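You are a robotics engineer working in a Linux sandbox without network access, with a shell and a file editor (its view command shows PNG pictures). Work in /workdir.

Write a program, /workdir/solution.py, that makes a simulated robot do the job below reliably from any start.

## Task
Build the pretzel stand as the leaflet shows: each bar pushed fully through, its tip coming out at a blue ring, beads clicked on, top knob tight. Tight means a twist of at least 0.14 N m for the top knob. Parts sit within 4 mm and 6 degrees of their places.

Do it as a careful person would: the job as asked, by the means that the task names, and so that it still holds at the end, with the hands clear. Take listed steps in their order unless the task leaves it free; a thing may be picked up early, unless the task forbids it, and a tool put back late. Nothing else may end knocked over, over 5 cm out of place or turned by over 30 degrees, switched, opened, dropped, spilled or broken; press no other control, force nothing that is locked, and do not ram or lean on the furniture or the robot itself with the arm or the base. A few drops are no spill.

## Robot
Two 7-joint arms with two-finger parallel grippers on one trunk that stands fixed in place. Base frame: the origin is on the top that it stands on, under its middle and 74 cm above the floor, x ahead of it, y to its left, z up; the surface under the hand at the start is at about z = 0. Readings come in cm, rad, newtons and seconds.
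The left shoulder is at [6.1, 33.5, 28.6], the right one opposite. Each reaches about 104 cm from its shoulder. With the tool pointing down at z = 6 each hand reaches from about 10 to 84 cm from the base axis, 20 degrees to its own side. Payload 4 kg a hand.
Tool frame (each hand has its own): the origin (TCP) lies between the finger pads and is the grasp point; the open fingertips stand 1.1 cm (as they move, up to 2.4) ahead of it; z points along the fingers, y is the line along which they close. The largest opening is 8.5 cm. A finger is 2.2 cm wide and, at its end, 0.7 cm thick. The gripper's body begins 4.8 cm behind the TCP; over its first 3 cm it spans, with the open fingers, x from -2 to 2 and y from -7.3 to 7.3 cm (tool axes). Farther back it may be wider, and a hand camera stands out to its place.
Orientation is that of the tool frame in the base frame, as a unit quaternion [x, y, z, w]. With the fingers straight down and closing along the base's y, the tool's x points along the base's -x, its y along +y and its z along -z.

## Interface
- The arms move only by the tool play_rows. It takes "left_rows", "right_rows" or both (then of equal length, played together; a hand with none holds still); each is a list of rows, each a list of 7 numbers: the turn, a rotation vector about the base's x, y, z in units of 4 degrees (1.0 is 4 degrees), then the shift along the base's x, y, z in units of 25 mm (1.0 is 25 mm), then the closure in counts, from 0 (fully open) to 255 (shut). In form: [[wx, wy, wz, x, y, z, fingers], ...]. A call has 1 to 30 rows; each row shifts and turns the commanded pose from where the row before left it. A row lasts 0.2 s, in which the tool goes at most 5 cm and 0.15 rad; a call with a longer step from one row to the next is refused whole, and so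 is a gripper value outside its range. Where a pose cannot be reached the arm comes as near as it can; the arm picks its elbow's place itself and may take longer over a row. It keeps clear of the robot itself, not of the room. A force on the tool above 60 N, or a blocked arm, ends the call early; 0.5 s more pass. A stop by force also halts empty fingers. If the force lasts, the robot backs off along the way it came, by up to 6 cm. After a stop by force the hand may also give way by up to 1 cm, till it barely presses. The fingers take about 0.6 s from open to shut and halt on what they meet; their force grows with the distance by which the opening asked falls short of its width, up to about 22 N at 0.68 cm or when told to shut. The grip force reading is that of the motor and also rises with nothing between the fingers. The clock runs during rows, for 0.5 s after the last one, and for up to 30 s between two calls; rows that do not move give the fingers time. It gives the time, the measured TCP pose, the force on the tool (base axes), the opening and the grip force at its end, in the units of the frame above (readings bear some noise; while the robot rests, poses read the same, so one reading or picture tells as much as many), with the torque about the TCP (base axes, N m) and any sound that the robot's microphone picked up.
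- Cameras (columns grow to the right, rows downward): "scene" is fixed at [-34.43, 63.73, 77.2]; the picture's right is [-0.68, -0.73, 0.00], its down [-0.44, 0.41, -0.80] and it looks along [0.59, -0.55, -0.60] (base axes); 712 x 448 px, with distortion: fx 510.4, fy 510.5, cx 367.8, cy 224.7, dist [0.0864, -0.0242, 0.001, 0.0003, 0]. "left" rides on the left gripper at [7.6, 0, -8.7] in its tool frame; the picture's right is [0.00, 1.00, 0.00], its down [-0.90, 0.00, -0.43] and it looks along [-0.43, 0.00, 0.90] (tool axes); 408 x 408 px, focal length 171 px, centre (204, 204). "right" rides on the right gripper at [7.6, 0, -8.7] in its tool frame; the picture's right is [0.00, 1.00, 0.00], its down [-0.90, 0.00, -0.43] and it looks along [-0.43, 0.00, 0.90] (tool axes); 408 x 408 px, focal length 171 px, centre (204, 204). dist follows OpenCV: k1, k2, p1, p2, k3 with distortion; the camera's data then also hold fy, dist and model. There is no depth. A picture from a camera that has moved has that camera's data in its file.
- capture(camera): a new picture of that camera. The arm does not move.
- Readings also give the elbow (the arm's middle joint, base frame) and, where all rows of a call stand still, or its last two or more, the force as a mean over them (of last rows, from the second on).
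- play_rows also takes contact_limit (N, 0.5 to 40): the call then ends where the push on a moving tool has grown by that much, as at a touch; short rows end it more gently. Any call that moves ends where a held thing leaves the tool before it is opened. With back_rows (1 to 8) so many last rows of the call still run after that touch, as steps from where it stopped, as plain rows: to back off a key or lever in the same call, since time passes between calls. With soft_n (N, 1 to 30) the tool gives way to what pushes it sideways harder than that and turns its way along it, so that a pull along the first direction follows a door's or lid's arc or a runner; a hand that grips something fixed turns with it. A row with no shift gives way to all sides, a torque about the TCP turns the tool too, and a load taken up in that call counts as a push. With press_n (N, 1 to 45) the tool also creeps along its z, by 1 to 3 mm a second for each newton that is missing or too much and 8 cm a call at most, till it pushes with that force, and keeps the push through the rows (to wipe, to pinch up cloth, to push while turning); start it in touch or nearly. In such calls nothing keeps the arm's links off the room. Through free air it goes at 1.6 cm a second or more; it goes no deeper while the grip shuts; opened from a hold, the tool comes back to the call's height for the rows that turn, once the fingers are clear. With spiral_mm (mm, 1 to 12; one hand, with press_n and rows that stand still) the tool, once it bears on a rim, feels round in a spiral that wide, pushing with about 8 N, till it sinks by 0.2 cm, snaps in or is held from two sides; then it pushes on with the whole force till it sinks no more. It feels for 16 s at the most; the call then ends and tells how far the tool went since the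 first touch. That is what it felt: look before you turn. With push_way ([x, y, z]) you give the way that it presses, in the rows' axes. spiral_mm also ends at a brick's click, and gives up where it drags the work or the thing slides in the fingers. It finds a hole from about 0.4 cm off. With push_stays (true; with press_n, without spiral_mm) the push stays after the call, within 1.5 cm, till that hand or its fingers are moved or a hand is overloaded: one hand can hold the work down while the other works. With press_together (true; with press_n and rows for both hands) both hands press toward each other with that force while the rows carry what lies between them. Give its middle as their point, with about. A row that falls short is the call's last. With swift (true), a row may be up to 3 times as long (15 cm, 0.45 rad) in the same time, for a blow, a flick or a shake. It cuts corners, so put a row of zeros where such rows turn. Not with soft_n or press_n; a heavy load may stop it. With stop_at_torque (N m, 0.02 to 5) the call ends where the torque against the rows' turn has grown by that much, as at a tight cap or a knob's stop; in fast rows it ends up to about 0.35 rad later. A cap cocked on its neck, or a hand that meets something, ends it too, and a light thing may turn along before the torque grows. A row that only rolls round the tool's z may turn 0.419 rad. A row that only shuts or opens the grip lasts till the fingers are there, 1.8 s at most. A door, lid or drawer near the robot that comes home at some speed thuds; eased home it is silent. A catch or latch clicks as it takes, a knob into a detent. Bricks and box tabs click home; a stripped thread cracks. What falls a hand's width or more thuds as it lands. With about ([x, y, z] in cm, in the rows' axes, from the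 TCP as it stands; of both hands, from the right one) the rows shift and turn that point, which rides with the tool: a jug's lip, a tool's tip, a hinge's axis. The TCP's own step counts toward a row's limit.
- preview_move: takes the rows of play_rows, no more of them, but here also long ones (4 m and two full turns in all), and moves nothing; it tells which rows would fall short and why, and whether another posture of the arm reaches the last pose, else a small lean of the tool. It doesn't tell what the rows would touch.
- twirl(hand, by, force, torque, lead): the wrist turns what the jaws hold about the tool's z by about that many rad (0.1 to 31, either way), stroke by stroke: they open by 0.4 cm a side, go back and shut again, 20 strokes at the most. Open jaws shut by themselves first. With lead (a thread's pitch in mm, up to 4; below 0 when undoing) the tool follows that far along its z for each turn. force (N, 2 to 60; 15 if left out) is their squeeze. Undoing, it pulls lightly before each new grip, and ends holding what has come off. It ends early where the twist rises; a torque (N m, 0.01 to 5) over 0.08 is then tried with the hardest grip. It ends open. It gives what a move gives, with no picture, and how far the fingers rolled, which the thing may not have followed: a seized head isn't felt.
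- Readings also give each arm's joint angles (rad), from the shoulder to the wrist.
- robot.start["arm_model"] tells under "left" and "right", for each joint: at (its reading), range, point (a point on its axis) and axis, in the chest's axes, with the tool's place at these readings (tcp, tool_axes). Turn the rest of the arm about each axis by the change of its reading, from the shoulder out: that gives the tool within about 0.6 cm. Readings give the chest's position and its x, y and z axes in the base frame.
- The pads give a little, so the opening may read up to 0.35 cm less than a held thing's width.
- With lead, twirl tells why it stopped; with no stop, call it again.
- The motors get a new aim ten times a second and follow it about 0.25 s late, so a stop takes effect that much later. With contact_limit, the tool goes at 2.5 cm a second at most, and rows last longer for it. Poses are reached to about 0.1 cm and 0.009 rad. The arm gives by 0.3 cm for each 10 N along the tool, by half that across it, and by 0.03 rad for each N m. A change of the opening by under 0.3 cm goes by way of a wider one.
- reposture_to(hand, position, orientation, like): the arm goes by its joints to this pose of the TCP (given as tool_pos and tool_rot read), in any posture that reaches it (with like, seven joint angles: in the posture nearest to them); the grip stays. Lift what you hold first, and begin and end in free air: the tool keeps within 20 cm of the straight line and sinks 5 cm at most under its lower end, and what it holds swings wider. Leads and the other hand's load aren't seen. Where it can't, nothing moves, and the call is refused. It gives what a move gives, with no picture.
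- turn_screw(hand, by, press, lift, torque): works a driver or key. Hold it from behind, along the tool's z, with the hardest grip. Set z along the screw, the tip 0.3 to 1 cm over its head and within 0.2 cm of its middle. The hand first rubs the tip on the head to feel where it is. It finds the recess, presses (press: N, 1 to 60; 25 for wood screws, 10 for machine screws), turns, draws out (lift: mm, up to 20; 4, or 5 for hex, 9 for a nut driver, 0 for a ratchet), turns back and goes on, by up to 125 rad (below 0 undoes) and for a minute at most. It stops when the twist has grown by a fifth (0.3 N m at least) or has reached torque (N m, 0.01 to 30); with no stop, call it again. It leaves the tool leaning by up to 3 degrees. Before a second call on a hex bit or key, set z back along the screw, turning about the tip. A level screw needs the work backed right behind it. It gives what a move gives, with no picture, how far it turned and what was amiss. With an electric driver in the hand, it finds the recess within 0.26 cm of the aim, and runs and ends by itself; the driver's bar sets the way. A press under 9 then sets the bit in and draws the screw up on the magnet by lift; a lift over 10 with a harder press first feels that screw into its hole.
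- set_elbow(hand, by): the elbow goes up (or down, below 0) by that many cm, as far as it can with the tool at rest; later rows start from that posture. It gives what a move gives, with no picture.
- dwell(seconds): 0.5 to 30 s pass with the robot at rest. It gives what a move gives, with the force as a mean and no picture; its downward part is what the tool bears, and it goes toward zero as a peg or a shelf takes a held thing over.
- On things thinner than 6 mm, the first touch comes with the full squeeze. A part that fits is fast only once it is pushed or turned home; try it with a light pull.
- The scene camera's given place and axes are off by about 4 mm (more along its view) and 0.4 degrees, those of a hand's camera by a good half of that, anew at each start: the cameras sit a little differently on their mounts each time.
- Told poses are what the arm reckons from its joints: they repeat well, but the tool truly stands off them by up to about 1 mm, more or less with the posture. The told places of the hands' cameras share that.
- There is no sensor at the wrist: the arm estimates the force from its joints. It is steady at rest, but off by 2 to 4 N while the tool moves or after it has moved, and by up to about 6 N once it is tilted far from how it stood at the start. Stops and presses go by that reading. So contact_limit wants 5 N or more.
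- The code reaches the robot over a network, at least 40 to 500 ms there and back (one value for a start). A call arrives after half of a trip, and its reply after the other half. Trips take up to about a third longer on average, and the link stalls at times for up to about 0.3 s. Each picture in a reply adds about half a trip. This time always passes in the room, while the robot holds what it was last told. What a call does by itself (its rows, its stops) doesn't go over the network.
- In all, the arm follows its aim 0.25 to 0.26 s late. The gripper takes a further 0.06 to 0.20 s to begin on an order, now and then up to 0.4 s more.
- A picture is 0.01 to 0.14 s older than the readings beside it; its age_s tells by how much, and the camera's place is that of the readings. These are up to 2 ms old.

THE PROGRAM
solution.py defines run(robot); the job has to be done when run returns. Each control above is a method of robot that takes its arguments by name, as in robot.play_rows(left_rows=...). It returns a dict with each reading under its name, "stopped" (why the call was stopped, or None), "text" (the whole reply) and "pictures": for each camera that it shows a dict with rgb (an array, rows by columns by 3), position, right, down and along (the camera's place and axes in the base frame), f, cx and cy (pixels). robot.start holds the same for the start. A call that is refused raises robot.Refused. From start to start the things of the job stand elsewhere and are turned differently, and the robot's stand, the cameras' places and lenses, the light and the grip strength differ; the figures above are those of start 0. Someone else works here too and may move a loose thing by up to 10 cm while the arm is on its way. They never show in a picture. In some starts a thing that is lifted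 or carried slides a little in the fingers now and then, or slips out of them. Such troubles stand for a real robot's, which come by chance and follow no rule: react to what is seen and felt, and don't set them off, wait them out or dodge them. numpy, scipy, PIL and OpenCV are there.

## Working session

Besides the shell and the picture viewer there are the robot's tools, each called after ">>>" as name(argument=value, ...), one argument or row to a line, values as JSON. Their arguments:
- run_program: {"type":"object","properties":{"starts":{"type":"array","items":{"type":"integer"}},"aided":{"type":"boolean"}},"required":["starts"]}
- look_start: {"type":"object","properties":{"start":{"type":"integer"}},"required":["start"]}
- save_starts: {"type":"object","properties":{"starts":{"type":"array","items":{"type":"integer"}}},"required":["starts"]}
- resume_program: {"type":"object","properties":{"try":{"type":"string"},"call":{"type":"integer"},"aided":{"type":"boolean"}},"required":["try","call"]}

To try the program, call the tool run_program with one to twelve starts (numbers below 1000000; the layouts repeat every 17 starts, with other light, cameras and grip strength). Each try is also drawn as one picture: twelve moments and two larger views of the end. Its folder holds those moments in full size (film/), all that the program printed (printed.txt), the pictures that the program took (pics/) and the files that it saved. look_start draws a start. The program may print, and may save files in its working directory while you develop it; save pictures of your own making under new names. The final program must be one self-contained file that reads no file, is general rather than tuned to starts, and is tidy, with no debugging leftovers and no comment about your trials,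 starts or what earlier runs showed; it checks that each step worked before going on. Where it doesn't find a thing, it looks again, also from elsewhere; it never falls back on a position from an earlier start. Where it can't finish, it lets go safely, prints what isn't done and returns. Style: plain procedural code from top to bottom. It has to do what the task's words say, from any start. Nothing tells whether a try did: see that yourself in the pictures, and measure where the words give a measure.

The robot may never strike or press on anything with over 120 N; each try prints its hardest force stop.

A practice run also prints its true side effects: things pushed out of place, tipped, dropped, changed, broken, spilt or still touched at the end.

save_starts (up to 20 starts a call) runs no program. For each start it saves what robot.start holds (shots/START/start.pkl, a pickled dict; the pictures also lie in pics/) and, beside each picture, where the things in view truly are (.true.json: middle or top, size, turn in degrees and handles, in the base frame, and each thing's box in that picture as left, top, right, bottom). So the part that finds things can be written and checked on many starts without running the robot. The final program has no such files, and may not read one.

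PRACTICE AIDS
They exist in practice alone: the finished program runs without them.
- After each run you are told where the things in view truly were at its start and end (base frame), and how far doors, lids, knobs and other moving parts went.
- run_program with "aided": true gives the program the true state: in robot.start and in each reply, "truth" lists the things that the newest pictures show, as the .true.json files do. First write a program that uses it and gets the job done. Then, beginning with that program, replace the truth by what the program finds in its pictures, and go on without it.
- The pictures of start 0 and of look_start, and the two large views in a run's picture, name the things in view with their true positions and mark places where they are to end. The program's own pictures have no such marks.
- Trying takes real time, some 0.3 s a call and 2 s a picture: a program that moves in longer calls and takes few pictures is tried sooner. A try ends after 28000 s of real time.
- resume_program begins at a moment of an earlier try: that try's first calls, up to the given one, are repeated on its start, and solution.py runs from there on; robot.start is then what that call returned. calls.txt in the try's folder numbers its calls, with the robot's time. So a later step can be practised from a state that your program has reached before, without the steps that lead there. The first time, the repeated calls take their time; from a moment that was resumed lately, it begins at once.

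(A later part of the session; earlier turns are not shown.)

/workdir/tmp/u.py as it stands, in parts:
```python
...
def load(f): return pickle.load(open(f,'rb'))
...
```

```bash
cd /workdir && cat arm.py && cat dbg.py && cat tmp/m.py
```

```text
# ---------------------------------------------------------------- the robot's state

state = Record()
FIXED = (0, 0, 0, 0, 0, 0)
MOUNT = frame([7.6, 0, -8.7], [-0.43, 0, 0.9028], Y)
SHUT = 255


class Trouble(Exception):
    """A step did not work out."""


def other(hand):
    return HANDS[hand == "left"]


def call(name, **arguments):
    reply = getattr(state.robot, name)(**arguments)
    if "left_tool_pos" in reply:
        state.reading = reply
        for hand, load in state.load.items():
            if load:
                load.pose = tool(hand) @ load.in_hand
    return reply


def read(hand, name):
    return np.array(state.reading[f"{hand}_{name}"], float)


def tool(hand):
    pose = shift(read(hand, "tool_pos"))
    pose[:3, :3] = Rotation.from_quat(read(hand, "tool_rot")).as_matrix()
    return pose


def fingertip(opening):
    """How far the fingertips stand ahead of the TCP."""
    return np.sqrt(33.05 - (opening / 2 - 0.55) ** 2) - 3.3


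# ---------------------------------------------------------------- reach and clearance

def kinematics(hand, postures):
    """The joints' points and axes and the tool's pose, for each posture."""
    arm, chest = state.arms[hand], state.chest
    pose = np.tile(np.eye(4), (len(postures), 1, 1))
    points, axes = [], []
    for point, axis, angle in zip(arm["point"] + chest, np.array(arm["axis"]), (postures - arm["at"]).T):
        points.append(pose[:, :3, :3] @ point + pose[:, :3, 3])
        axes.append(pose[:, :3, :3] @ axis)
        joint = np.tile(np.eye(4), (len(postures), 1, 1))
        joint[:, :3, :3] = Rotation.from_rotvec(np.outer(angle, unit(axis))).as_matrix()
        joint[:, :3, 3] = point - joint[:, :3, :3] @ point
        pose = pose @ joint
    x, _, z = np.array(arm["tool_axes"])
    return np.stack(points, 1), np.stack(axes, 1), pose @ frame(arm["tcp"] + chest, z, x)


def solve(hand, goals, postures, rounds):
    """Postures that reach the goals, found from the given ones with the upper arm's roll kept; and which do."""
    for _ in range(rounds):
        points, axes, pose = kinematics(hand, postures)
        miss = np.hstack([(goals[:, :3, 3] - pose[:, :3, 3]) / 30,
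                          Rotation.from_matrix(goals[:, :3, :3] @ pose[:, :3, :3].transpose(0, 2, 1)).as_rotvec()])
        effect = np.concatenate([np.cross(axes, pose[:, None, :3, 3] - points) / 30, axes], 2)
        effect[:, 2] = 0
        step = (effect @ np.linalg.solve(effect.transpose(0, 2, 1) @ effect + 1e-3 * np.eye(6), miss[..., None]))[..., 0]
        postures = postures + step * np.minimum(1, 0.5 / (abs(step).max(1, keepdims=True) + 1e-9))
    return postures, np.linalg.norm(miss, axis=1) < 0.005


def first_postures(hand, goals):
    """Elbow-up postures for the goals: several elbow swings, with the wrist either way over."""
    swings = np.array([0, 0.45, -0.45, 0.9, -0.9, 1.35, -1.35])
    owner = np.repeat(np.arange(len(goals)), len(swings))
    arm = state.arms[hand]
    wrist = apply_all(goals[owner], np.array([[0, 0, -31.0]]))[:, 0] - arm["point"][0]
    seeds = np.tile([0, 0.5, 0, 1.6, 0, 1.0, 0], (len(owner), 1))
    seeds[:, 0] = np.arctan2(wrist[:, 1], wrist[:, 0]) * arm["axis"][0][2]
    seeds[:, 2] = np.tile(swings, len(goals))
    postures, reached = solve(hand, goals[owner], seeds, 22)
    postures, owner = postures[reached], owner[reached]
    flipped = postures * [1, 1, 1, 1, 1, -1, 1] + np.pi * np.array([0, 0, 0, 0, 1, 0, 1])
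    return (np.vstack([postures, flipped]) + np.pi) % (2 * np.pi) - np.pi, np.tile(owner, 2)


def apply_all(poses, points):
    return points @ poses[:, :3, :3].transpose(0, 2, 1) + poses[:, None, :3, 3]


def chain_of_balls(a, b, radius, count):
    return np.column_stack([np.linspace(a, b, count), np.full(count, radius)])


def placed(pose, balls):
    return np.column_stack([apply(pose, balls[:, :3]), balls[:, 3]])


def hand_balls(opening):
    half, tip = opening / 2, fingertip(opening)
    sided = np.array([[0, half + 0.35, tip - 1, 1.0], [0, half + 1.4, tip - 4.3, 1.7], [0, 4.3, -6.3, 2.3], [5.5, 2.6, -15.5, 2.4]])
    return np.vstack([sided, sided * [1, -1, 1, 1], [[0, 0, -7, 2.3], [-4.3, 0, -10, 2.3], [8.2, 0, -9.9, 1.9], [0, 0, -12.5, 4.2]],
                      chain_of_balls(-17 * Z, -27 * Z, 4.3, 3)])


def arm_balls(hand, postures, opening, load=None):
    """The arm as balls (centres for each posture, radii): upper arm and forearm first, then the hand and its load."""
    points, _, pose = kinematics(hand, postures)
    links = [points[:, a, None] + np.linspace(start, 1, 6)[:, None] * (points[:, b] - points[:, a])[:, None]
             for a, b, start in ((1, 3, 0.15), (3, 5, 0.17))]
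    balls = hand_balls(opening)
    if load:
        balls = np.vstack([balls, placed(load.in_hand, BALLS[load.kind])])
    return np.concatenate([*links, apply_all(pose, balls[:, :3])], 1), np.hstack([np.full(6, 5.8), np.full(6, 5.2), balls[:, 3]])


BALLS = {
    "foot": np.array([[*(radius * level(a) - 1.5 * Z), 1.9] for radius, step in ((5.7, 24), (2.7, 60)) for a in range(0, 360, step)]),
    "post": chain_of_balls(-0.7 * Z, 24.2 * Z, 1.9, 13),
    "bar": np.vstack([chain_of_balls(0.7 * Z, 11 * Z, 0.6, 9), chain_of_balls(-0.6 * Z, -7 * Z, 0.8, 6), [[0, 0, -8.55, 1.15]]]),
    "bead": np.array([[0, 0, 0, 1.15]]),
    "knob": np.array([[0, 0, 0, 1.8]]),
}
TRUNK = np.vstack([[[0, 0, 2, 5.5], [4, 0, 10, 4.5], [-5, 0, 10, 4.5]], chain_of_balls(14 * Z, 100 * Z, 3.0, 22)])
ROOM = np.array([[-30, -66, 0], [67, 85, 95]])


def shoulders():
    return np.vstack([chain_of_balls([*state.arms[hand]["point"][0][:2], 2], state.arms[hand]["point"][1] + state.chest, 5.5, 7)
                      for hand in HANDS] + [[[*(state.arms[hand]["point"][1] + state.chest), 7]] for hand in HANDS])


def obstacles(hand, ignore=()):
    """All that this hand must keep off, as balls. The other arm counts with some room to spare."""
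    skipped = [id(thing) for thing in [*ignore, *state.load.values()]]
    balls = [placed(thing.pose, BALLS[thing.kind]) for thing in state.things if id(thing) not in skipped]
    rival = other(hand)
    centres, radii = arm_balls(rival, read(rival, "joint angles")[None], read(rival, "opening"),
                               None if any(thing is state.load[rival] for thing in ignore) else state.load[rival])
    return np.vstack([*balls, state.scenery, TRUNK, np.column_stack([centres[0], radii + np.clip(radii - 2, 0, 1.5)])])


def distances(centres, radii, balls):
    squares = (centres ** 2).sum(-1)[..., None] - 2 * centres @ balls[:, :3].T + (balls[:, :3] ** 2).sum(1)
    return (np.sqrt(np.maximum(squares, 0)) - balls[:, 3]).min(-1) - radii


def clearance(hand, postures, balls, opening, load=None):
    """The least free space round the arm, for each posture."""
    centres, radii = arm_balls(hand, postures, opening, load)
    room = np.minimum(centres - ROOM[0], ROOM[1] - centres).min(-1) - radii + 0.2 * (radii < 1.2)
    upper_arm = np.linalg.norm(centres[:, 12:, None] - centres[:, None, :4], axis=-1).min(-1) - radii[12:] - 6.5
    return np.hstack([room, distances(centres, radii, balls), distances(centres[:, 8:], radii[8:], shoulders()), upper_arm]).min(1)


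def within_limits(hand, postures):
    low, high = np.array(state.arms[hand]["range"]).T
    margin = np.array([0.2, 0.2, 0.2, 0.08, 0.2, 0.1, 0.2])
    return ((postures > low + margin) & (postures < high - margin)).all(1) & (postures[:, 3] > 0.3)


def rank(hand, options, opening=None, ignore=(), load=None):
    """Sorts out the options that the arm can follow, best first.

    An option has a cost and a course of poses. The arm travels to the first one, which must stand clear of
    everything, and goes straight through the others, where it may meet the things to ignore.
    """
    opening = read(hand, "opening") if opening is None else opening
    load = load or state.load[hand]
    courses = np.array([option.course for option in options])
    first, owner = first_postures(hand, courses[:, 0])
    postures, free, near = first, np.full(len(first), np.inf), obstacles(hand, ignore)
    for k in range(courses.shape[1]):
        keep = within_limits(hand, postures)
        if k and len(owner):
            postures, reached = solve(hand, courses[owner, k], postures, 8)
            keep = reached & within_limits(hand, postures)
        first, owner, postures, free = first[keep], owner[keep], postures[keep], free[keep]
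        if not len(owner):
            return []
        free = np.minimum(free, clearance(hand, postures, near, opening) if k
                          else clearance(hand, postures, obstacles(hand), opening, load) - 0.3)
        first, owner, postures, free = first[free > 0], owner[free > 0], postures[free > 0], free[free > 0]
    cost = (np.array([option.cost for option in options])[owner] + 0.6 * abs(first[:, 2]) + 0.5 * (first[:, 5] < 0)
            + 0.15 * abs(first - read(hand, "joint angles")).sum(1) - 0.3 * np.minimum(free, 3))
    return [Record(**vars(options[owner[k]]), posture=first[k]) for k in np.argsort(cost)]


def between(postures, step):
    """The postures along a path through these, at most step (rad) apart."""
    legs = [np.linspace(a, b, int(abs(b - a).max() / step) + 2)[1:] for a, b in zip(postures, postures[1:])]
    return np.vstack(legs)


def find_way(hand, goal):
    """A free path of postures to this one, or None."""
    start, balls, opening, load = read(hand, "joint angles"), obstacles(hand), read(hand, "opening"), state.load[hand]
    ends = np.array([start, goal])
    at_ends = clearance(hand, ends, balls, opening, load)
    count = 500
    shares = np.sort(state.random.uniform(-0.1, 1.1, (count, 2, 1)), axis=1)
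    spread = np.linspace(0.05, 1, count)[:, None, None] * [0.6, 0.5, 0.4, 0.5, 0.6, 0.6, 0.7]
    vias = start + shares * (goal - start) + spread * (state.random.normal(size=(count, 2, 7)) - [0, 0.8, 0, 0, 0, 0, 0])
    for path in [ends] + [np.array([start, *pair, goal]) for pair in vias if within_limits(hand, pair).all()]:
        for step in (0.3, 0.03):
            postures = between(path, step)
            wanted = np.minimum(2.5, (at_ends - 0.1 + 4 * abs(postures[:, None] - ends).max(2)).min(1))
            if (clearance(hand, postures, balls, opening, load) < wanted).any():
                break
        else:
            return path
    return None


# ---------------------------------------------------------------- moving

PARKED = np.array([0, -0.35, 0, 1.9, 0, 0.5, 0])


def travel(hand, goal, pose=None):
    """Takes the arm through free air to a posture. Tells whether it got there."""
    path = find_way(hand, goal)
    if path is None:
        return False
    legs = between(path, 1.0)
    poses = kinematics(hand, legs)[2]
    poses[-1] = poses[-1] if pose is None else pose
    for posture, pose in zip(legs, poses):
        try:
            reply = call("reposture_to", hand=hand, position=pose[:3, 3].tolist(), like=posture.tolist(),
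                         orientation=Rotation.from_matrix(pose[:3, :3]).as_quat().tolist())
        except state.robot.Refused:
            return False
        check_load(hand)
        if reply["stopped"] or abs(read(hand, "joint angles") - posture).max() > 0.6:
            return False
    return True


def go(hand, options, **details):
    """Takes the arm to the start of the best option that it can follow, and returns that option."""
    for option in rank(hand, options, **details)[:6]:
        if travel(hand, option.posture, option.course[0]):
            return option
    raise Trouble(f"the {hand} arm finds no way to its place")


def park(hand):
    if abs(read(hand, "joint angles") - PARKED).max() > 0.2 and not any(travel(hand, PARKED) for _ in range(3)):
        raise Trouble(f"the {hand} arm cannot get out of the way")


def play(hand, rows, **options):
    reply = call("play_rows", **{f"{hand}_rows": [[*map(float, row), state.closure[hand]] for row in rows]}, **options)
    check_load(hand)
    return reply


def glide(hand, goal, pace=2.0, **options):
    """A straight move of the tool, at most pace cm a row. Tells whether it went through without a stop."""
    way, twist = gap(tool(hand), goal)
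    count = int(np.ceil(max(np.linalg.norm(way) / pace, np.linalg.norm(twist) / 0.08, 1)))
    row = np.hstack([np.degrees(twist) / 4, way / 2.5]) / count
    return not any(play(hand, [row] * min(30, count - k), **options)["stopped"] for k in range(0, count, 30))


def settle(hand, goal):
    """Brings the tool as exactly to a near pose as its joints' friction lets it."""
    for _ in range(4):
        glide(hand, goal, 1.0)
        way, twist = gap(tool(hand), goal)
        if np.linalg.norm(way) < 0.06 and np.linalg.norm(twist) < 0.006:
            break


def stay(hand, rows=2, **options):
    return play(hand, np.zeros((rows, 6)), **options)


def open_to(hand, width):
    state.load[hand] = None
    state.closure[hand] = int(np.clip(round((8.5 - width) * 30), 0, SHUT))
    stay(hand, 1)


def shut(hand):
    state.closure[hand] = SHUT
    stay(hand, 1)
    return float(read(hand, "opening"))


def check_load(hand):
    load = state.load[hand]
    if load and read(hand, "opening") < load.width - 0.6:
        state.load[hand] = None
        raise Trouble(f"the {load.kind} slipped out of the {hand} hand")


def look(hand):
    """A picture from a hand's camera, placed by the tool's pose and the camera's mount."""
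    picture = call("capture", camera=hand)["pictures"][hand]
    view = Record(hand=hand, rgb=picture["rgb"].astype(np.float32), base=tool(hand) @ MOUNT, mount=state.mount[hand],
                  centre=np.array([picture["cx"], picture["cy"]]) - 0.5, focal=picture["f"])
    view.pose = view.base @ view.mount.pose
    view.covered = np.zeros(view.rgb.shape[:2], np.float32)
    view.covered[280:] = 1
    for owner in HANDS:
        for corners in finger_boxes(read(owner, "opening")):
            pixels, depth = project(view, apply(tool(owner), corners))
            if depth.min() > 1:
                cv2.fillConvexPoly(view.covered, cv2.convexHull(np.round(pixels).astype(np.int32)), 1)
    view.covered = cv2.dilate(view.covered, np.ones((3, 3)))
    return view


def finger_boxes(opening):
    half, tip = opening / 2, fingertip(opening)
    for side in (1, -1):
        yield box((-1.1, 1.1), (side * half, side * (half + 0.7)), (tip - 3.75, tip))
        yield box((-1.4, 1.4), (side * (half + 0.7), side * (half + 1.4)), (tip - 6, tip - 1))
        yield box((-2, 2), (side * (half + 0.2), side * 6.5), (-9, tip - 4))


def begin(robot):
    state.robot, state.reading = robot, robot.start
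    state.arms, state.chest = robot.start["arm_model"], np.array(robot.start["chest position"])
    state.closure = {hand: 0 for hand in HANDS}
    state.load = {hand: None for hand in HANDS}
    state.mount = {hand: Record(pose=np.eye(4), doubt=[0.3] * 6) for hand in HANDS}
    state.things, state.scenery = [], np.zeros((0, 4))
    state.random = np.random.default_rng(0)


def new_thing(kind, pose):
    return Record(kind=kind, shape=SHAPES[kind], pose=pose, doubt=FIXED, match=0, seen=0)


# ---- debugging hooks (practice only)
import pickle, time, sys
np.set_printoptions(precision=2,suppress=True,linewidth=200)
DBG=Record(n=0,k=0,t0=time.time())
def log(*a): print(DBG.n,*a,file=open('log.txt','a'))
_call=call
def call(name,**kw):
    try: r=_call(name,**kw)
    except state.robot.Refused as e:
        DBG.n+=1; log('REFUSED',name,e,{k:np.round(v,2).tolist() if isinstance(v,list) else v for k,v in kw.items() if 'rows' not in k}); raise
    DBG.n+=1
    ex={k:v for k,v in r.items() if not (k.startswith(('left','right','chest','pictures')) or k in('t','text','truth','taken')) and v}
    h=kw.get('hand') or ('left' if 'left_rows' in kw else 'right')
    if name!='capture':
        print(DBG.n,sys._getframe(1).f_code.co_name,name,h[0],r['t'],r[h+'_tool_pos'],'F',r[h+'_force'],'T',r[h+'_torque'],'op',r[h+'_opening'],'q',np.round(r[h+'_joint angles'],2).tolist(),{k:v for k,v in kw.items() if k not in('left_rows','right_rows','hand','position','orientation','like')} or '',ex or '',file=open('calls.log','a'))
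    if ex: log('  !',name,h,ex)
    return r
def rep(h,tag=''):
    r=state.reading; log(tag,h[0],r[h+'_tool_pos'],'F',r[h+'_force'],'T',r[h+'_torque'],'op',r[h+'_opening'])
_look=look
def look(hand):
    v=_look(hand); v.n=DBG.n
    d=dict(vars(v)); d['rgb']=v.rgb.astype(np.uint8); d['covered']=v.covered.astype(np.uint8); d['reading']={k:x for k,x in state.reading.items() if k not in('pictures','text')}
    pickle.dump(d,open(f'v{v.n:04d}.pkl','wb')); return v
def draw(view,things,name,s=2):
    im=cv2.resize(np.clip(view.rgb[...,::-1],0,255).astype(np.uint8),None,fx=s,fy=s,interpolation=cv2.INTER_CUBIC)
    for e in measure(view,things,1.5):
        for p,o,st in zip(e.pixels,e.offset,e.strength):
            cv2.circle(im,tuple(np.round((p+.5)*s-.5).astype(int)),1 if s>2 else 0,(0,255,0) if st>8 and abs(o)<1 else (0,0,255),-1)
    cv2.imwrite(name+'.png',im)
def show(t,tag=''): log(tag,t.kind,t.pose[:3,3],'z',np.round(t.pose[:3,2],3).tolist(),'hx',round(heading(t.pose[:3,0]),1),'m',round(t.match,2),t.seen)
def save_state(tag=None):
    d={k:v for k,v in vars(state).items() if k not in('robot','reading')}
    pickle.dump(d,open(f'state{DBG.n:04d}.pkl','wb')); log('STATE',tag or '')
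def load_state(robot,path):
    vars(state).update(pickle.load(open(path,'rb'))); state.robot,state.reading=robot,robot.start
    DBG.n=int(path[-8:-4])
    for t in state.things: t.shape=SHAPES[t.kind]
import cv2,numpy as np,sys
# usage: m.py out cols scale x0,y0,x1,y1 files...
out,cols,sc,crop=sys.argv[1],int(sys.argv[2]),float(sys.argv[3]),[int(v) for v in sys.argv[4].split(',')]
ims=[cv2.resize(cv2.imread(x)[crop[1]:crop[3],crop[0]:crop[2]],None,fx=sc,fy=sc,interpolation=cv2.INTER_CUBIC) for x in sys.argv[5:]]
while len(ims)%cols: ims.append(np.zeros_like(ims[0]))
cv2.imwrite(out,np.vstack([np.hstack(ims[i:i+cols]) for i in range(0,len(ims),cols)]))
```

View /workdir/start0/pics/000_scene.png

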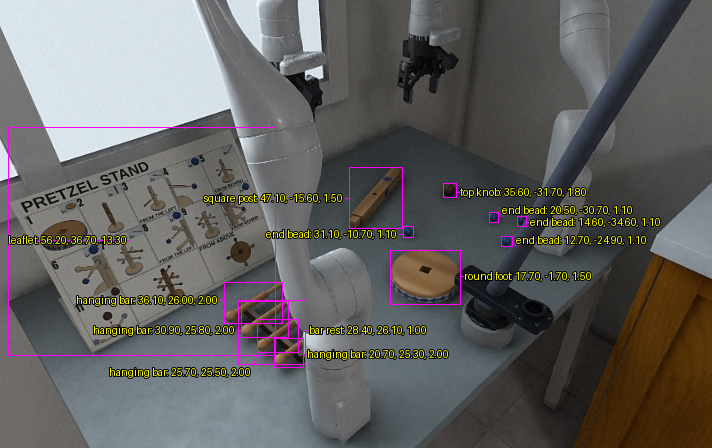

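```bash
cd /workdir && cat exp.py e2.py; ls runs runs/007_start0 runs/009_start0 runs/004_start0 runs/006_start0; cat shots/0/pics/*scene*.true.json | head -c 1800; ls shots/0 shots/0/pics
```

```text
import pickle
np.set_printoptions(precision=2,suppress=True,linewidth=200)
MOUNT=frame([7.6,0,-8.7],[-0.43,0,0.9028],Y)
class S: pass
def init(robot):
    S.robot=robot; S.last=robot.start; S.grip={'left':0,'right':0}; S.n=0
    S.model=MODEL; S.chest=np.array([0,0,28.58])
    S.mount={'left':Record(pose=nudge(np.r_[-0.082,-0.161,0.15,np.radians([0.205,0.143,0.103])]),doubt=[0]*6),'right':Record(pose=nudge(np.r_[-0.052,0.164,0.298,np.radians([0.182,-0.121,-0.047])]),doubt=[0]*6)}
def log(*a): print(*a,file=open('log.txt','a'))
def call(name,**kw):
    r=getattr(S.robot,name)(**kw); S.n+=1
    if 'left_tool_pos' in r: S.last=r
    return r
def tool(h):
    T=shift(S.last[h+'_tool_pos']); T[:3,:3]=Rotation.from_quat(S.last[h+'_tool_rot']).as_matrix(); return T
def rep(h,tag=''):
    r=S.last; log(S.n,tag,h[0],r['t'],r[h+'_tool_pos'],'F',r[h+'_force'],'T',r[h+'_torque'],'op',r[h+'_opening'],r[h+'_grip_force'],r['stopped'] or '',{k:v for k,v in r.items() if not (k.startswith(('left','right','chest','pictures','stopped')) or k in('t','text','truth'))} or '')
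def glide(h,goal,step=3.0,**kw):
    d,w=gap(tool(h),goal)
    n=int(min(30,max(1,np.ceil(np.linalg.norm(d)/step),np.ceil(np.linalg.norm(w)/0.12))))
    return call('play_rows',**{h+'_rows':[[*(np.degrees(w)/4/n),*(d/2.5/n),S.grip[h]]]*n},**kw)
def still(h,n,**kw): return call('play_rows',**{h+'_rows':[[0,0,0,0,0,0,S.grip[h]]]*n},**kw)
def grip(h,c): S.grip[h]=c; return still(h,1)
def chain(h,q):
    m=S.model[h]; R=np.eye(3); t=np.zeros(3); P=[];A=[]
    for a,p,d in zip(np.array(m['axis']),np.array(m['point'])+S.chest,np.asarray(q)-m['at']):
        P.append(R@p+t); A.append(R@a)
        r=Rotation.from_rotvec(unit(a)*d).as_matrix(); t=t+R@(p-r@p); R=R@r
    return np.array(P),np.array(A),R@(np.array(m['tcp'])+S.chest)+t,R@np.array(m['tool_axes']).T
def ik(h,T,q0):
    q=np.array(q0,float); lim=np.array(S.model[h]['range'])
    for i in range(100):
        P,A,t,r=chain(h,q); e=np.r_[(T[:3,3]-t)/30,Rotation.from_matrix(T[:3,:3]@r.T).as_rotvec()]
        J=np.vstack([np.cross(A,t-P).T/30,A.T]); Ji=J.T@np.linalg.inv(J@J.T+1e-3*np.eye(6))
        dq=Ji@e
        if i<60: dq+=(np.eye(7)-Ji@J)@(-q*np.array([0,0,0.3,0,0.1,0,0]))
        dq*=min(1,0.4/np.abs(dq).max()); q=np.clip(q+dq,lim[:,0]+.05,lim[:,1]-.05)
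    return q,np.linalg.norm(e)
def repo(h,T):
    c=[ik(h,T,[0,.5,0,1.6,0,1,j]) for j in (-2,0,2)]
    q,e=min(c,key=lambda c:c[1]*1000+np.abs(c[0]).sum())
    r=call('reposture_to',hand=h,position=T[:3,3],orientation=Rotation.from_matrix(T[:3,:3]).as_quat(),like=q)
    log(S.n,'repo',h,q,round(e,3),np.array(r[h+'_joint angles']))
def pads(h):
    w=S.last[h+'_opening']/2; tip=-3.3+np.sqrt(33.05-(w-.55)**2)
    return Record(shape=[piece('finger',box((-1.1,1.1),(s*w,s*(w+.7)),(tip-3.75,tip))) for s in (-1,1)],pose=tool(h),doubt=[0]*6)
def look(h,name):
    p=call('capture',camera=h)['pictures'][h]
    cov=np.zeros((408,408),np.float32); cov[275:]=1
    v=Record(rgb=p['rgb'].astype(np.float32),base=tool(h)@MOUNT,mount=S.mount[h],centre=np.array([203.5,203.5]),focal=p['f'],covered=cov,hand=h,last={k:v for k,v in S.last.items() if k!='pictures'})
    v.pose=v.base@v.mount.pose
    pickle.dump(v,open(name+'.pkl','wb')); cv2.imwrite(name+'.png',p['rgb'][...,::-1]); return v
def draw(view,things,name,s=3):
    im=cv2.resize(np.clip(view.rgb[...,::-1],0,255).astype(np.uint8),None,fx=s,fy=s,interpolation=cv2.INTER_CUBIC)
    for e in measure(view,things,1.5):
        for p,o,st in zip(e.pixels,e.offset,e.strength):
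            cv2.circle(im,tuple(np.round((p+.5)*s-.5).astype(int)),1 if s>2 else 0,(0,255,0) if st>8 and abs(o)<1 else (0,0,255),-1)
    cv2.imwrite(name+'_fit.png',im)
def camera_at(pos,target,up):
    return frame(pos,np.asarray(target)-pos,np.cross(np.asarray(target)-pos,up))@inverse(MOUNT)
def thing(kind,pose,doubt): return Record(shape=SHAPES[kind],pose=pose,doubt=doubt)
def show(t,tag): log(tag,t.pose[:3,3],'z',np.round(t.pose[:3,2],3).tolist(),'x',np.round(t.pose[:3,0],3).tolist(),round(t.match,2),t.seen)
MODEL= {'left': {'at': [0.12915, 0.3906, -0.57456, 1.43588, 0.21241, 1.37689, 2.43177], 'range': [[-3.05433, 3.05433], [-2.19911, 2.19911], [-3.05433, 3.05433], [0.03491, 2.53073], [-3.05433, 3.05433], [-2.04204, 2.04204], [-3.05433, 3.05433]], 'point': [[6.0, 33.0, -12.83], [6.07, 33.53, 0.0], [14.09, 33.13, 19.46], [21.65, 31.61, 39.04], [36.78, 17.79, 35.17], [44.65, 11.0, 33.13], [44.64, 10.98, 16.38]], 'axis': [[0.0, 0.0, -1.0], [0.1287, 0.9917, 0.0], [0.3776, -0.049, 0.9247], [0.6064, 0.7677, -0.2069], [0.7442, -0.6397, -0.1924], [0.6519, 0.7583, 0.0], [0.0002, -0.0002, -1.0]], 'slides': [False, False, False, False, False, False, False], 'tcp': [44.64, 10.98, 2.18], 'tool_axes': [[-1.0, 0.0003, -0.0002], [0.0003, 1.0, -0.0002], [0.0002, -0.0002, -1.0]]}, 'right': {'at': [-0.76306, 0.72484, -1.51285, 1.67098, 0.7292, 1.45526, 2.31099], 'range': [[-3.05433, 3.05433], [-2.19911, 2.19911], [-3.05433, 3.05433], [0.03491, 2.53073], [-3.05433, 3.05433], [-2.04204, 2.04204], [-3.05433, 3.05433]], 'point': [[6.0, -33.0, -12.83], [5.63, -33.39, 0.0], [15.27, -43.49, 15.75], [25.03, -52.77, 31.93], [38.67, -37.12, 29.99], [45.75, -29.34, 28.79], [45.76, -29.3, 12.04]], 'axis': [[0.0, 0.0, 1.0], [0.6912, 0.7227, 0.0], [-0.4791, 0.4582, -0.7487], [-0.5001, 0.5585, 0.6618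], [-0.6698, -0.7338, 0.1132], [-0.7386, 0.6741, -0.0001], [-0.0015, -0.0014, 1.0]], 'slides': [False, False, False, False, False, False, False], 'tcp': [45.79, -29.28, -2.16], 'tool_axes': [[-1.0, -0.0004, -0.0015], [-0.0004, 1.0, 0.0014], [0.0015, 0.0014, -1.0]]}}
def run(robot):
    init(robot); h='right'; S.grip[h]=255
    P=frame([17.8,-1.75,3],Z,level(-72))
    grip(h,100); glide(h,tool(h)@shift(0,0,-8))
    # hard press on the top
    repo(h,P@frame([-0.9,0,32],-Z,-Y)); grip(h,255)
    glide(h,P@frame([-1.2,0,27.6],-Z,-Y)); still(h,5,press_n=10); rep(h,'top10'); still(h,5,press_n=44); rep(h,'top44'); log(S.last['text'][-150:])
    glide(h,P@frame([-1.2,0,32],-Z,-Y)); grip(h,100)
    G=frame([1.3,0,6],[-1,0,-1],[1,0,-1])
    repo(h,P@G@shift(0,0,-12)); glide(h,P@G); grip(h,255); rep(h,'low')
    glide(h,shift(0,0,1)@P@G); rep(h,'pull'); look('left','pull'); glide(h,shift(0,0,0.03)@P@G); rep(h)
    repo('left',frame([36,36,40],-Z,X))
    for k in (1,2,3):
        glide(h,shift(6.2*k,1.2*k,0.03)@P@G,1.0); rep(h,'drag')
    P=shift(18.6,3.6,0)@P
    grip(h,100); glide(h,tool(h)@shift(0,0,-10)); glide(h,shift(0,0,20)@tool(h))
    G=frame([0,0,24.5],-Z,X)
    repo(h,P@G@shift(0,0,-6))
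    repo('left',camera_at(np.array([36,24,25]),[36.4,1.8,18],-Z))
    post=thing('post',P,[.5,.5,0,.1,.1,5]); vs=[look('left','st1L'),look(h,'st1R')]; fit(vs,[post]); show(post,'post'); draw(vs[0],[post],'st1L')
    P=post.pose
    glide(h,P@G); grip(h,255); rep(h,'top')
    for k in range(3):
        glide(h,frame(P[:3,3],Z,level(heading(P[:3,0])+(90-heading(P[:3,0]))*(k+1)/3))@G); rep(h,'turn')
    grip(h,100); glide(h,tool(h)@shift(0,0,-6))
    post=thing('post',frame(P[:3,3],Z,Y),[.5,.5,0,.1,.1,5]); vs=[look('left','st2L')]; fit(vs,[post]); show(post,'post'); draw(vs[0],[post],'st2L')
    # pictures of the right hand and of the rest
    repo(h,frame([36,-8,42],[0,1,-.01],Z)); grip(h,160)
    repo('left',camera_at(np.array([36,20,42]),[36,-8,42],-Z)); look('left','handA')
    repo(h,frame([36,-2,42],[0,0,-1],X)); 
    repo('left',camera_at(np.array([38,26,50]),[38,-2,52],-Z)); look('left','handB')
    repo(h,frame([40,-25,42],[0,0,-1],X))
    repo('left',frame([34,27,8],-Z,-X)); look('left','rest0')
    repo('left',frame([34,33,8],-Z,-X)); look('left','rest1')
    repo('left',frame([34,21,8],-Z,-X)); look('left','rest2')
runs:
002_start1
003_start0
004_start0
005_start0
006_start0
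006_start3
006_start9
007_start0
008_start0
009_start0

runs/004_start0:
bar0.pkl
bar0.png
bar1.pkl
bar1.png
bar2.pkl
bar2.png
bead0.pkl
bead0.png
calls.txt
film
film.png
foot0.pkl
foot0.png
knob0.pkl
knob0.png
leaf0.pkl
leaf0.png
leaf1.pkl
leaf1.png
pics
post0.pkl
post0.png
post1.pkl
post1.png
post2.pkl
post2.png
post3.pkl
post3.png
postb0.pkl
postb0.png
postb1.pkl
postb1.png
postb2.pkl
postb2.png
postb3.pkl
postb3.png
printed.txt
solution.py

runs/006_start0:
calls.txt
film
film.png
left00.pkl
left01.pkl
left02.pkl
left03.pkl
left04.pkl
left05.pkl
left06.pkl
left07.pkl
left09.pkl
left11.pkl
pics
printed.txt
right00.pkl
right01.pkl
right02.pkl
right03.pkl
right04.pkl
right05.pkl
right06.pkl
right07.pkl
right08.pkl
right09.pkl
right10.pkl
right11.pkl
solution.py
start.pkl

runs/007_start0:
calls.txt
film
film.png
foot.pkl
foot.png
foot_fit.png
log.txt
pics
postL.pkl
postL.png
postL2.pkl
postL2.png
postL3.pkl
postL3.png
postL_fit.png
postR.pkl
postR.png
postR_fit.png
printed.txt
solution.py

runs/009_start0:
calls.txt
film
film.png
handA.pkl
handA.png
handB.pkl
handB.png
log.txt
pics
printed.txt
pull.pkl
pull.png
rest0.pkl
rest0.png
rest1.pkl
rest1.png
rest2.pkl
rest2.png
solution.py
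st1L.pkl
st1L.png
st1L_fit.png
st1R.pkl
st1R.png
st2L.pkl
st2L.png
st2L_fit.png
{"time_s": 0.0, "things": [{"name": "round foot", "centre": [17.7, -1.7, 1.5], "size": [15.0, 15.0, 3.0], "yaw": -162.0, "tilt": 0, "foot_top_z": [0.0, 3.0], "box": [390, 250, 460, 304]}, {"name": "square post", "centre": [47.1, -15.6, 1.5], "size": [3.0, 3.0, 28.1], "yaw": -71.0, "tilt": 90, "foot_top_z": [0.0, 3.0], "box": [349, 167, 402, 228]}, {"name": "hanging bar", "centre": [20.7, 25.3, 2.0], "size": [2.3, 2.3, 21.1], "yaw": -177.0, "tilt": 90, "foot_top_z": [0.7, 3.3], "box": [274, 338, 303, 367]}, {"name": "hanging bar", "centre": [25.7, 25.5, 2.0], "size": [2.3, 2.3, 21.1], "yaw": 3.0, "tilt": 90, "foot_top_z": [0.7, 3.3], "box": [257, 319, 298, 352]}, {"name": "hanging bar", "centre": [30.9, 25.8, 2.0], "size": [2.3, 2.3, 21.1], "yaw": 3.0, "tilt": 90, "foot_top_z": [0.7, 3.3], "box": [241, 301, 288, 337]}, {"name": "hanging bar", "centre": [36.1, 26.0, 2.0], "size": [2.3, 2.3, 21.1], "yaw": 3.0, "tilt": 90, "foot_top_z": [0.7, 3.3], "box": [224, 282, 282, 323]}, {"name": "end bead", "centre": [31.1, -10.7, 1.1], "size": [2.3, 2.3, 2.1], "yaw": 108.0, "tilt": 0, "foot_top_z": [0.0, 2.1], "box": [403, 226, 413, 237]}, {"name": "end bead", "centre": [20.5, -30.7, 1.1], "size": [2.3, 2.3, 2.1], "yaw": 48.0, "tilt": 0, "foot_top_z": [0.0, 2.1], "box": [489, 212, 498, 222]}, {"name": "end bead", "centre": [12.7, -24.9, 1.1], "size": [2.3, 2.3, 2.1], "yaw": 81.0, "tilt": 0, "foot_top_z": [0.0, 2.1], "box": [501, 236, 512, 246]}, {"name": "end bead", "centre": [14.6, -34.6, 1.1], "size": [2.3, 2.3, 2.1], "yaw": -177.0, "tilt": 0, "foot_top_z": [0.0, 2.1], "box": [517, 216, 526, 226]}, {"name": "top knob", "centre": [35.6, -31.7, 1.8], "size": [3.5, 3.5, 3.6], "yaw": -75.0, "tilt": 0, "foot_top_z":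 [0.0, 3.6], "box": [443, 183, 456, 197]}, {"name": "leaflet", "centreshots/0:
pics
start.pkl

shots/0/pics:
000_left.json
000_left.png
000_left.true.json
000_right.json
000_right.png
000_right.true.json
000_scene.json
000_scene.png
000_scene.true.json
```

```bash
cd /workdir && python3 - <<'E'
import json,glob
for s in range(17):
    th={}
    for f in glob.glob(f'shots/{s}/pics/*.true.json'):
        d=json.load(open(f))
        d=d if isinstance(d,list) else d.get('things',d)
        for t in d:
            th[(t['name'],tuple(t.get('middle',t.get('top'))))]=t
    out=[]
    for (n,m),t in sorted(th.items()):
        out.append(f"{n.split()[-1][:4]}({m[0]:.0f},{m[1]:.0f}"+(f",{t.get('turn',t.get('turn_deg',0)):.0f})" if n.split()[-1] in('post','rest','leaflet') else ')'))
    print(s,' '.join(out))
E
```

```text
Traceback (most recent call last):
  File "<stdin>", line 8, in <module>
TypeError: 'NoneType' object is not iterable
```

```bash
cd /workdir && cat > tmp/truth.py <<'E'
import json,glob
def truth(s):
    th={}
    for f in glob.glob(f'/workdir/shots/{s}/pics/*.true.json'):
        for t in json.load(open(f))['things']: th[(t['name'],tuple(t['centre']))]=t
    return [th[k] for k in sorted(th)]
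if __name__=='__main__':
  for s in range(17):
    print(s,' '.join(f"{t['name'].split()[-1][:4]}({t['centre'][0]:.0f},{t['centre'][1]:.0f}"+(f",{t['yaw']:.0f})" if t['name'].split()[-1] in('post','rest','leaflet') else ')') for t in truth(s)))
E
python3 tmp/truth.py; python3 -c "
import json
d=json.load(open('shots/0/pics/000_scene.true.json'));print(d.keys());print(d['things'][-3:])"; python3 tmp/m.py tmp/a.png 3 1.2 0,0,408,408 runs/004_start0/leaf0.png runs/004_start0/leaf1.png runs/004_start0/foot0.png runs/004_start0/bar0.png runs/004_start0/bead0.png runs/004_start0/knob0.png
```

```text
0 rest(28,26,-87) bead(13,-25) bead(15,-35) bead(20,-31) bead(31,-11) bar(21,25) bar(26,26) bar(31,26) bar(36,26) leaf(56,37,-91) foot(18,-2) post(47,-16,-71) knob(36,-32)
1 bead(19,-49) bead(21,-37) bead(35,-33) bead(44,-54) bar(15,28) bar(20,27) bar(25,27) bar(30,26) leaf(56,25,-84) foot(24,-12) post(43,-15,-106) knob(30,-29)
2 rest(26,37,-96) bead(14,-6) bead(16,-22) bead(22,-18) bead(33,-18) bar(18,37) bar(23,37) bar(29,36) bar(34,35) leaf(59,48,-83) foot(20,14) post(43,3,-110) knob(29,-6)
3 rest(34,26,-83) bead(18,-30) bead(33,-34) bead(35,-13) bead(38,-41) bar(26,25) bar(31,26) bar(36,26) bar(41,27) leaf(60,33,-94) foot(16,-7) post(44,-17,-79) knob(33,-24)
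4 bead(21,-38) bead(30,-39) bead(32,-31) bead(35,-48) bar(21,25) bar(26,26) bar(31,27) bar(36,28) leaf(57,30,-89) foot(15,-18) post(45,-31,-102) knob(31,-24)
5 bead(22,-27) bead(24,-32) bead(28,-39) bead(34,-44) bar(20,29) bar(24,27) bar(29,24) bar(33,21) leaf(58,28,-85) foot(22,-12) post(46,-24,-96) knob(38,-23)
6 rest(26,43,-82) bead(17,-18) bead(20,-29) bead(32,-16) bead(36,-23) bar(18,42) bar(23,42) bar(28,43) bar(33,44) leaf(61,52,-88) foot(44,20) post(44,-9,-99) knob(33,-6)
7 bead(17,-40) bead(17,-31) bead(27,-36) bead(31,-38) bar(22,31) bar(26,28) bar(31,26) bar(35,23) leaf(57,30,-98) foot(18,-5) post(47,-14,-88) knob(33,-30)
8 rest(26,22,-67) bead(22,-32) bead(22,-43) bead(28,-37) bead(32,-58) bar(19,18) bar(24,20) bar(29,22) bar(33,24) leaf(58,28,-91) foot(24,-12) post(43,-22,-68) knob(34,-43)
9 rest(30,26,-63) bead(19,-22) bead(34,-49) bead(35,-36) bead(36,-28) bar(24,22) bar(28,24) bar(33,27) bar(38,29) leaf(59,29,-89) foot(18,-6) post(44,-15,-90) knob(29,-27)
10 rest(44,51,-112) bead(4,12) bead(15,9) bead(20,12) bar(37,53) bar(42,52) bar(47,50) bar(51,48) leaf(69,33,-131) foot(28,28) post(27,6,-133) knob(10,18)
11 rest(25,28,-120) bead(7,-21) bead(23,-42) bead(25,-29) bead(29,-42) bar(18,31) bar(23,29) bar(27,26) bar(32,24) leaf(55,38,-93) foot(16,-1) post(40,-11,-120) knob(18,-28)
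12 rest(32,46,-101) bead(6,-10) bead(14,-5) bead(20,-5) bead(24,-22) bar(24,47) bar(29,46) bar(34,45) bar(39,44) leaf(57,46,-80) foot(21,16) post(44,3,-79) knob(26,-2)
13 bead(20,-26) bead(28,-26) bead(30,-44) bead(32,-32) bar(21,20) bar(26,22) bar(30,25) leaf(57,32,-91) foot(18,-12) post(40,-28,-85) knob(33,-20)
14 rest(33,47,-77) bead(13,-9) bead(16,1) bead(31,-4) bar(25,45) bar(30,46) bar(35,47) bar(40,48) leaf(58,48,-90) foot(26,23) post(44,3,-101) knob(31,-13)
15 rest(24,26,-108) bead(16,-24) bead(17,-35) bead(24,-21) bead(26,-36) bar(17,28) bar(21,27) bar(26,25) bar(31,24) leaf(56,41,-95) foot(24,-7) post(42,-19,-91) knob(35,-26)
16 rest(31,28,-100) bead(14,-29) bead(20,-31) bead(32,-51) bead(37,-19) bar(23,29) bar(28,28) bar(33,27) bar(38,26) leaf(60,33,-91) foot(23,-11) post(49,-21,-105) knob(32,-29)
dict_keys(['time_s', 'things'])
[{'name': 'top knob', 'centre': [35.6, -31.7, 1.8], 'size': [3.5, 3.5, 3.6], 'yaw': -75.0, 'tilt': 0, 'foot_top_z': [0.0, 3.6], 'box': [443, 183, 456, 197]}, {'name': 'leaflet', 'centre': [56.2, 36.7, 13.3], 'size': [42.0, 19.3, 26.5], 'yaw': -91.0, 'tilt': 0, 'foot_top_z': [0.0, 26.5], 'box': [8, 127, 275, 355]}, {'name': 'bar rest', 'centre': [28.4, 26.1, 1.0], 'size': [12.0, 19.6, 2.0], 'yaw': -87.0, 'tilt': 0, 'foot_top_z': [0.0, 2.0], 'box': [238, 300, 305, 364]}]
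```

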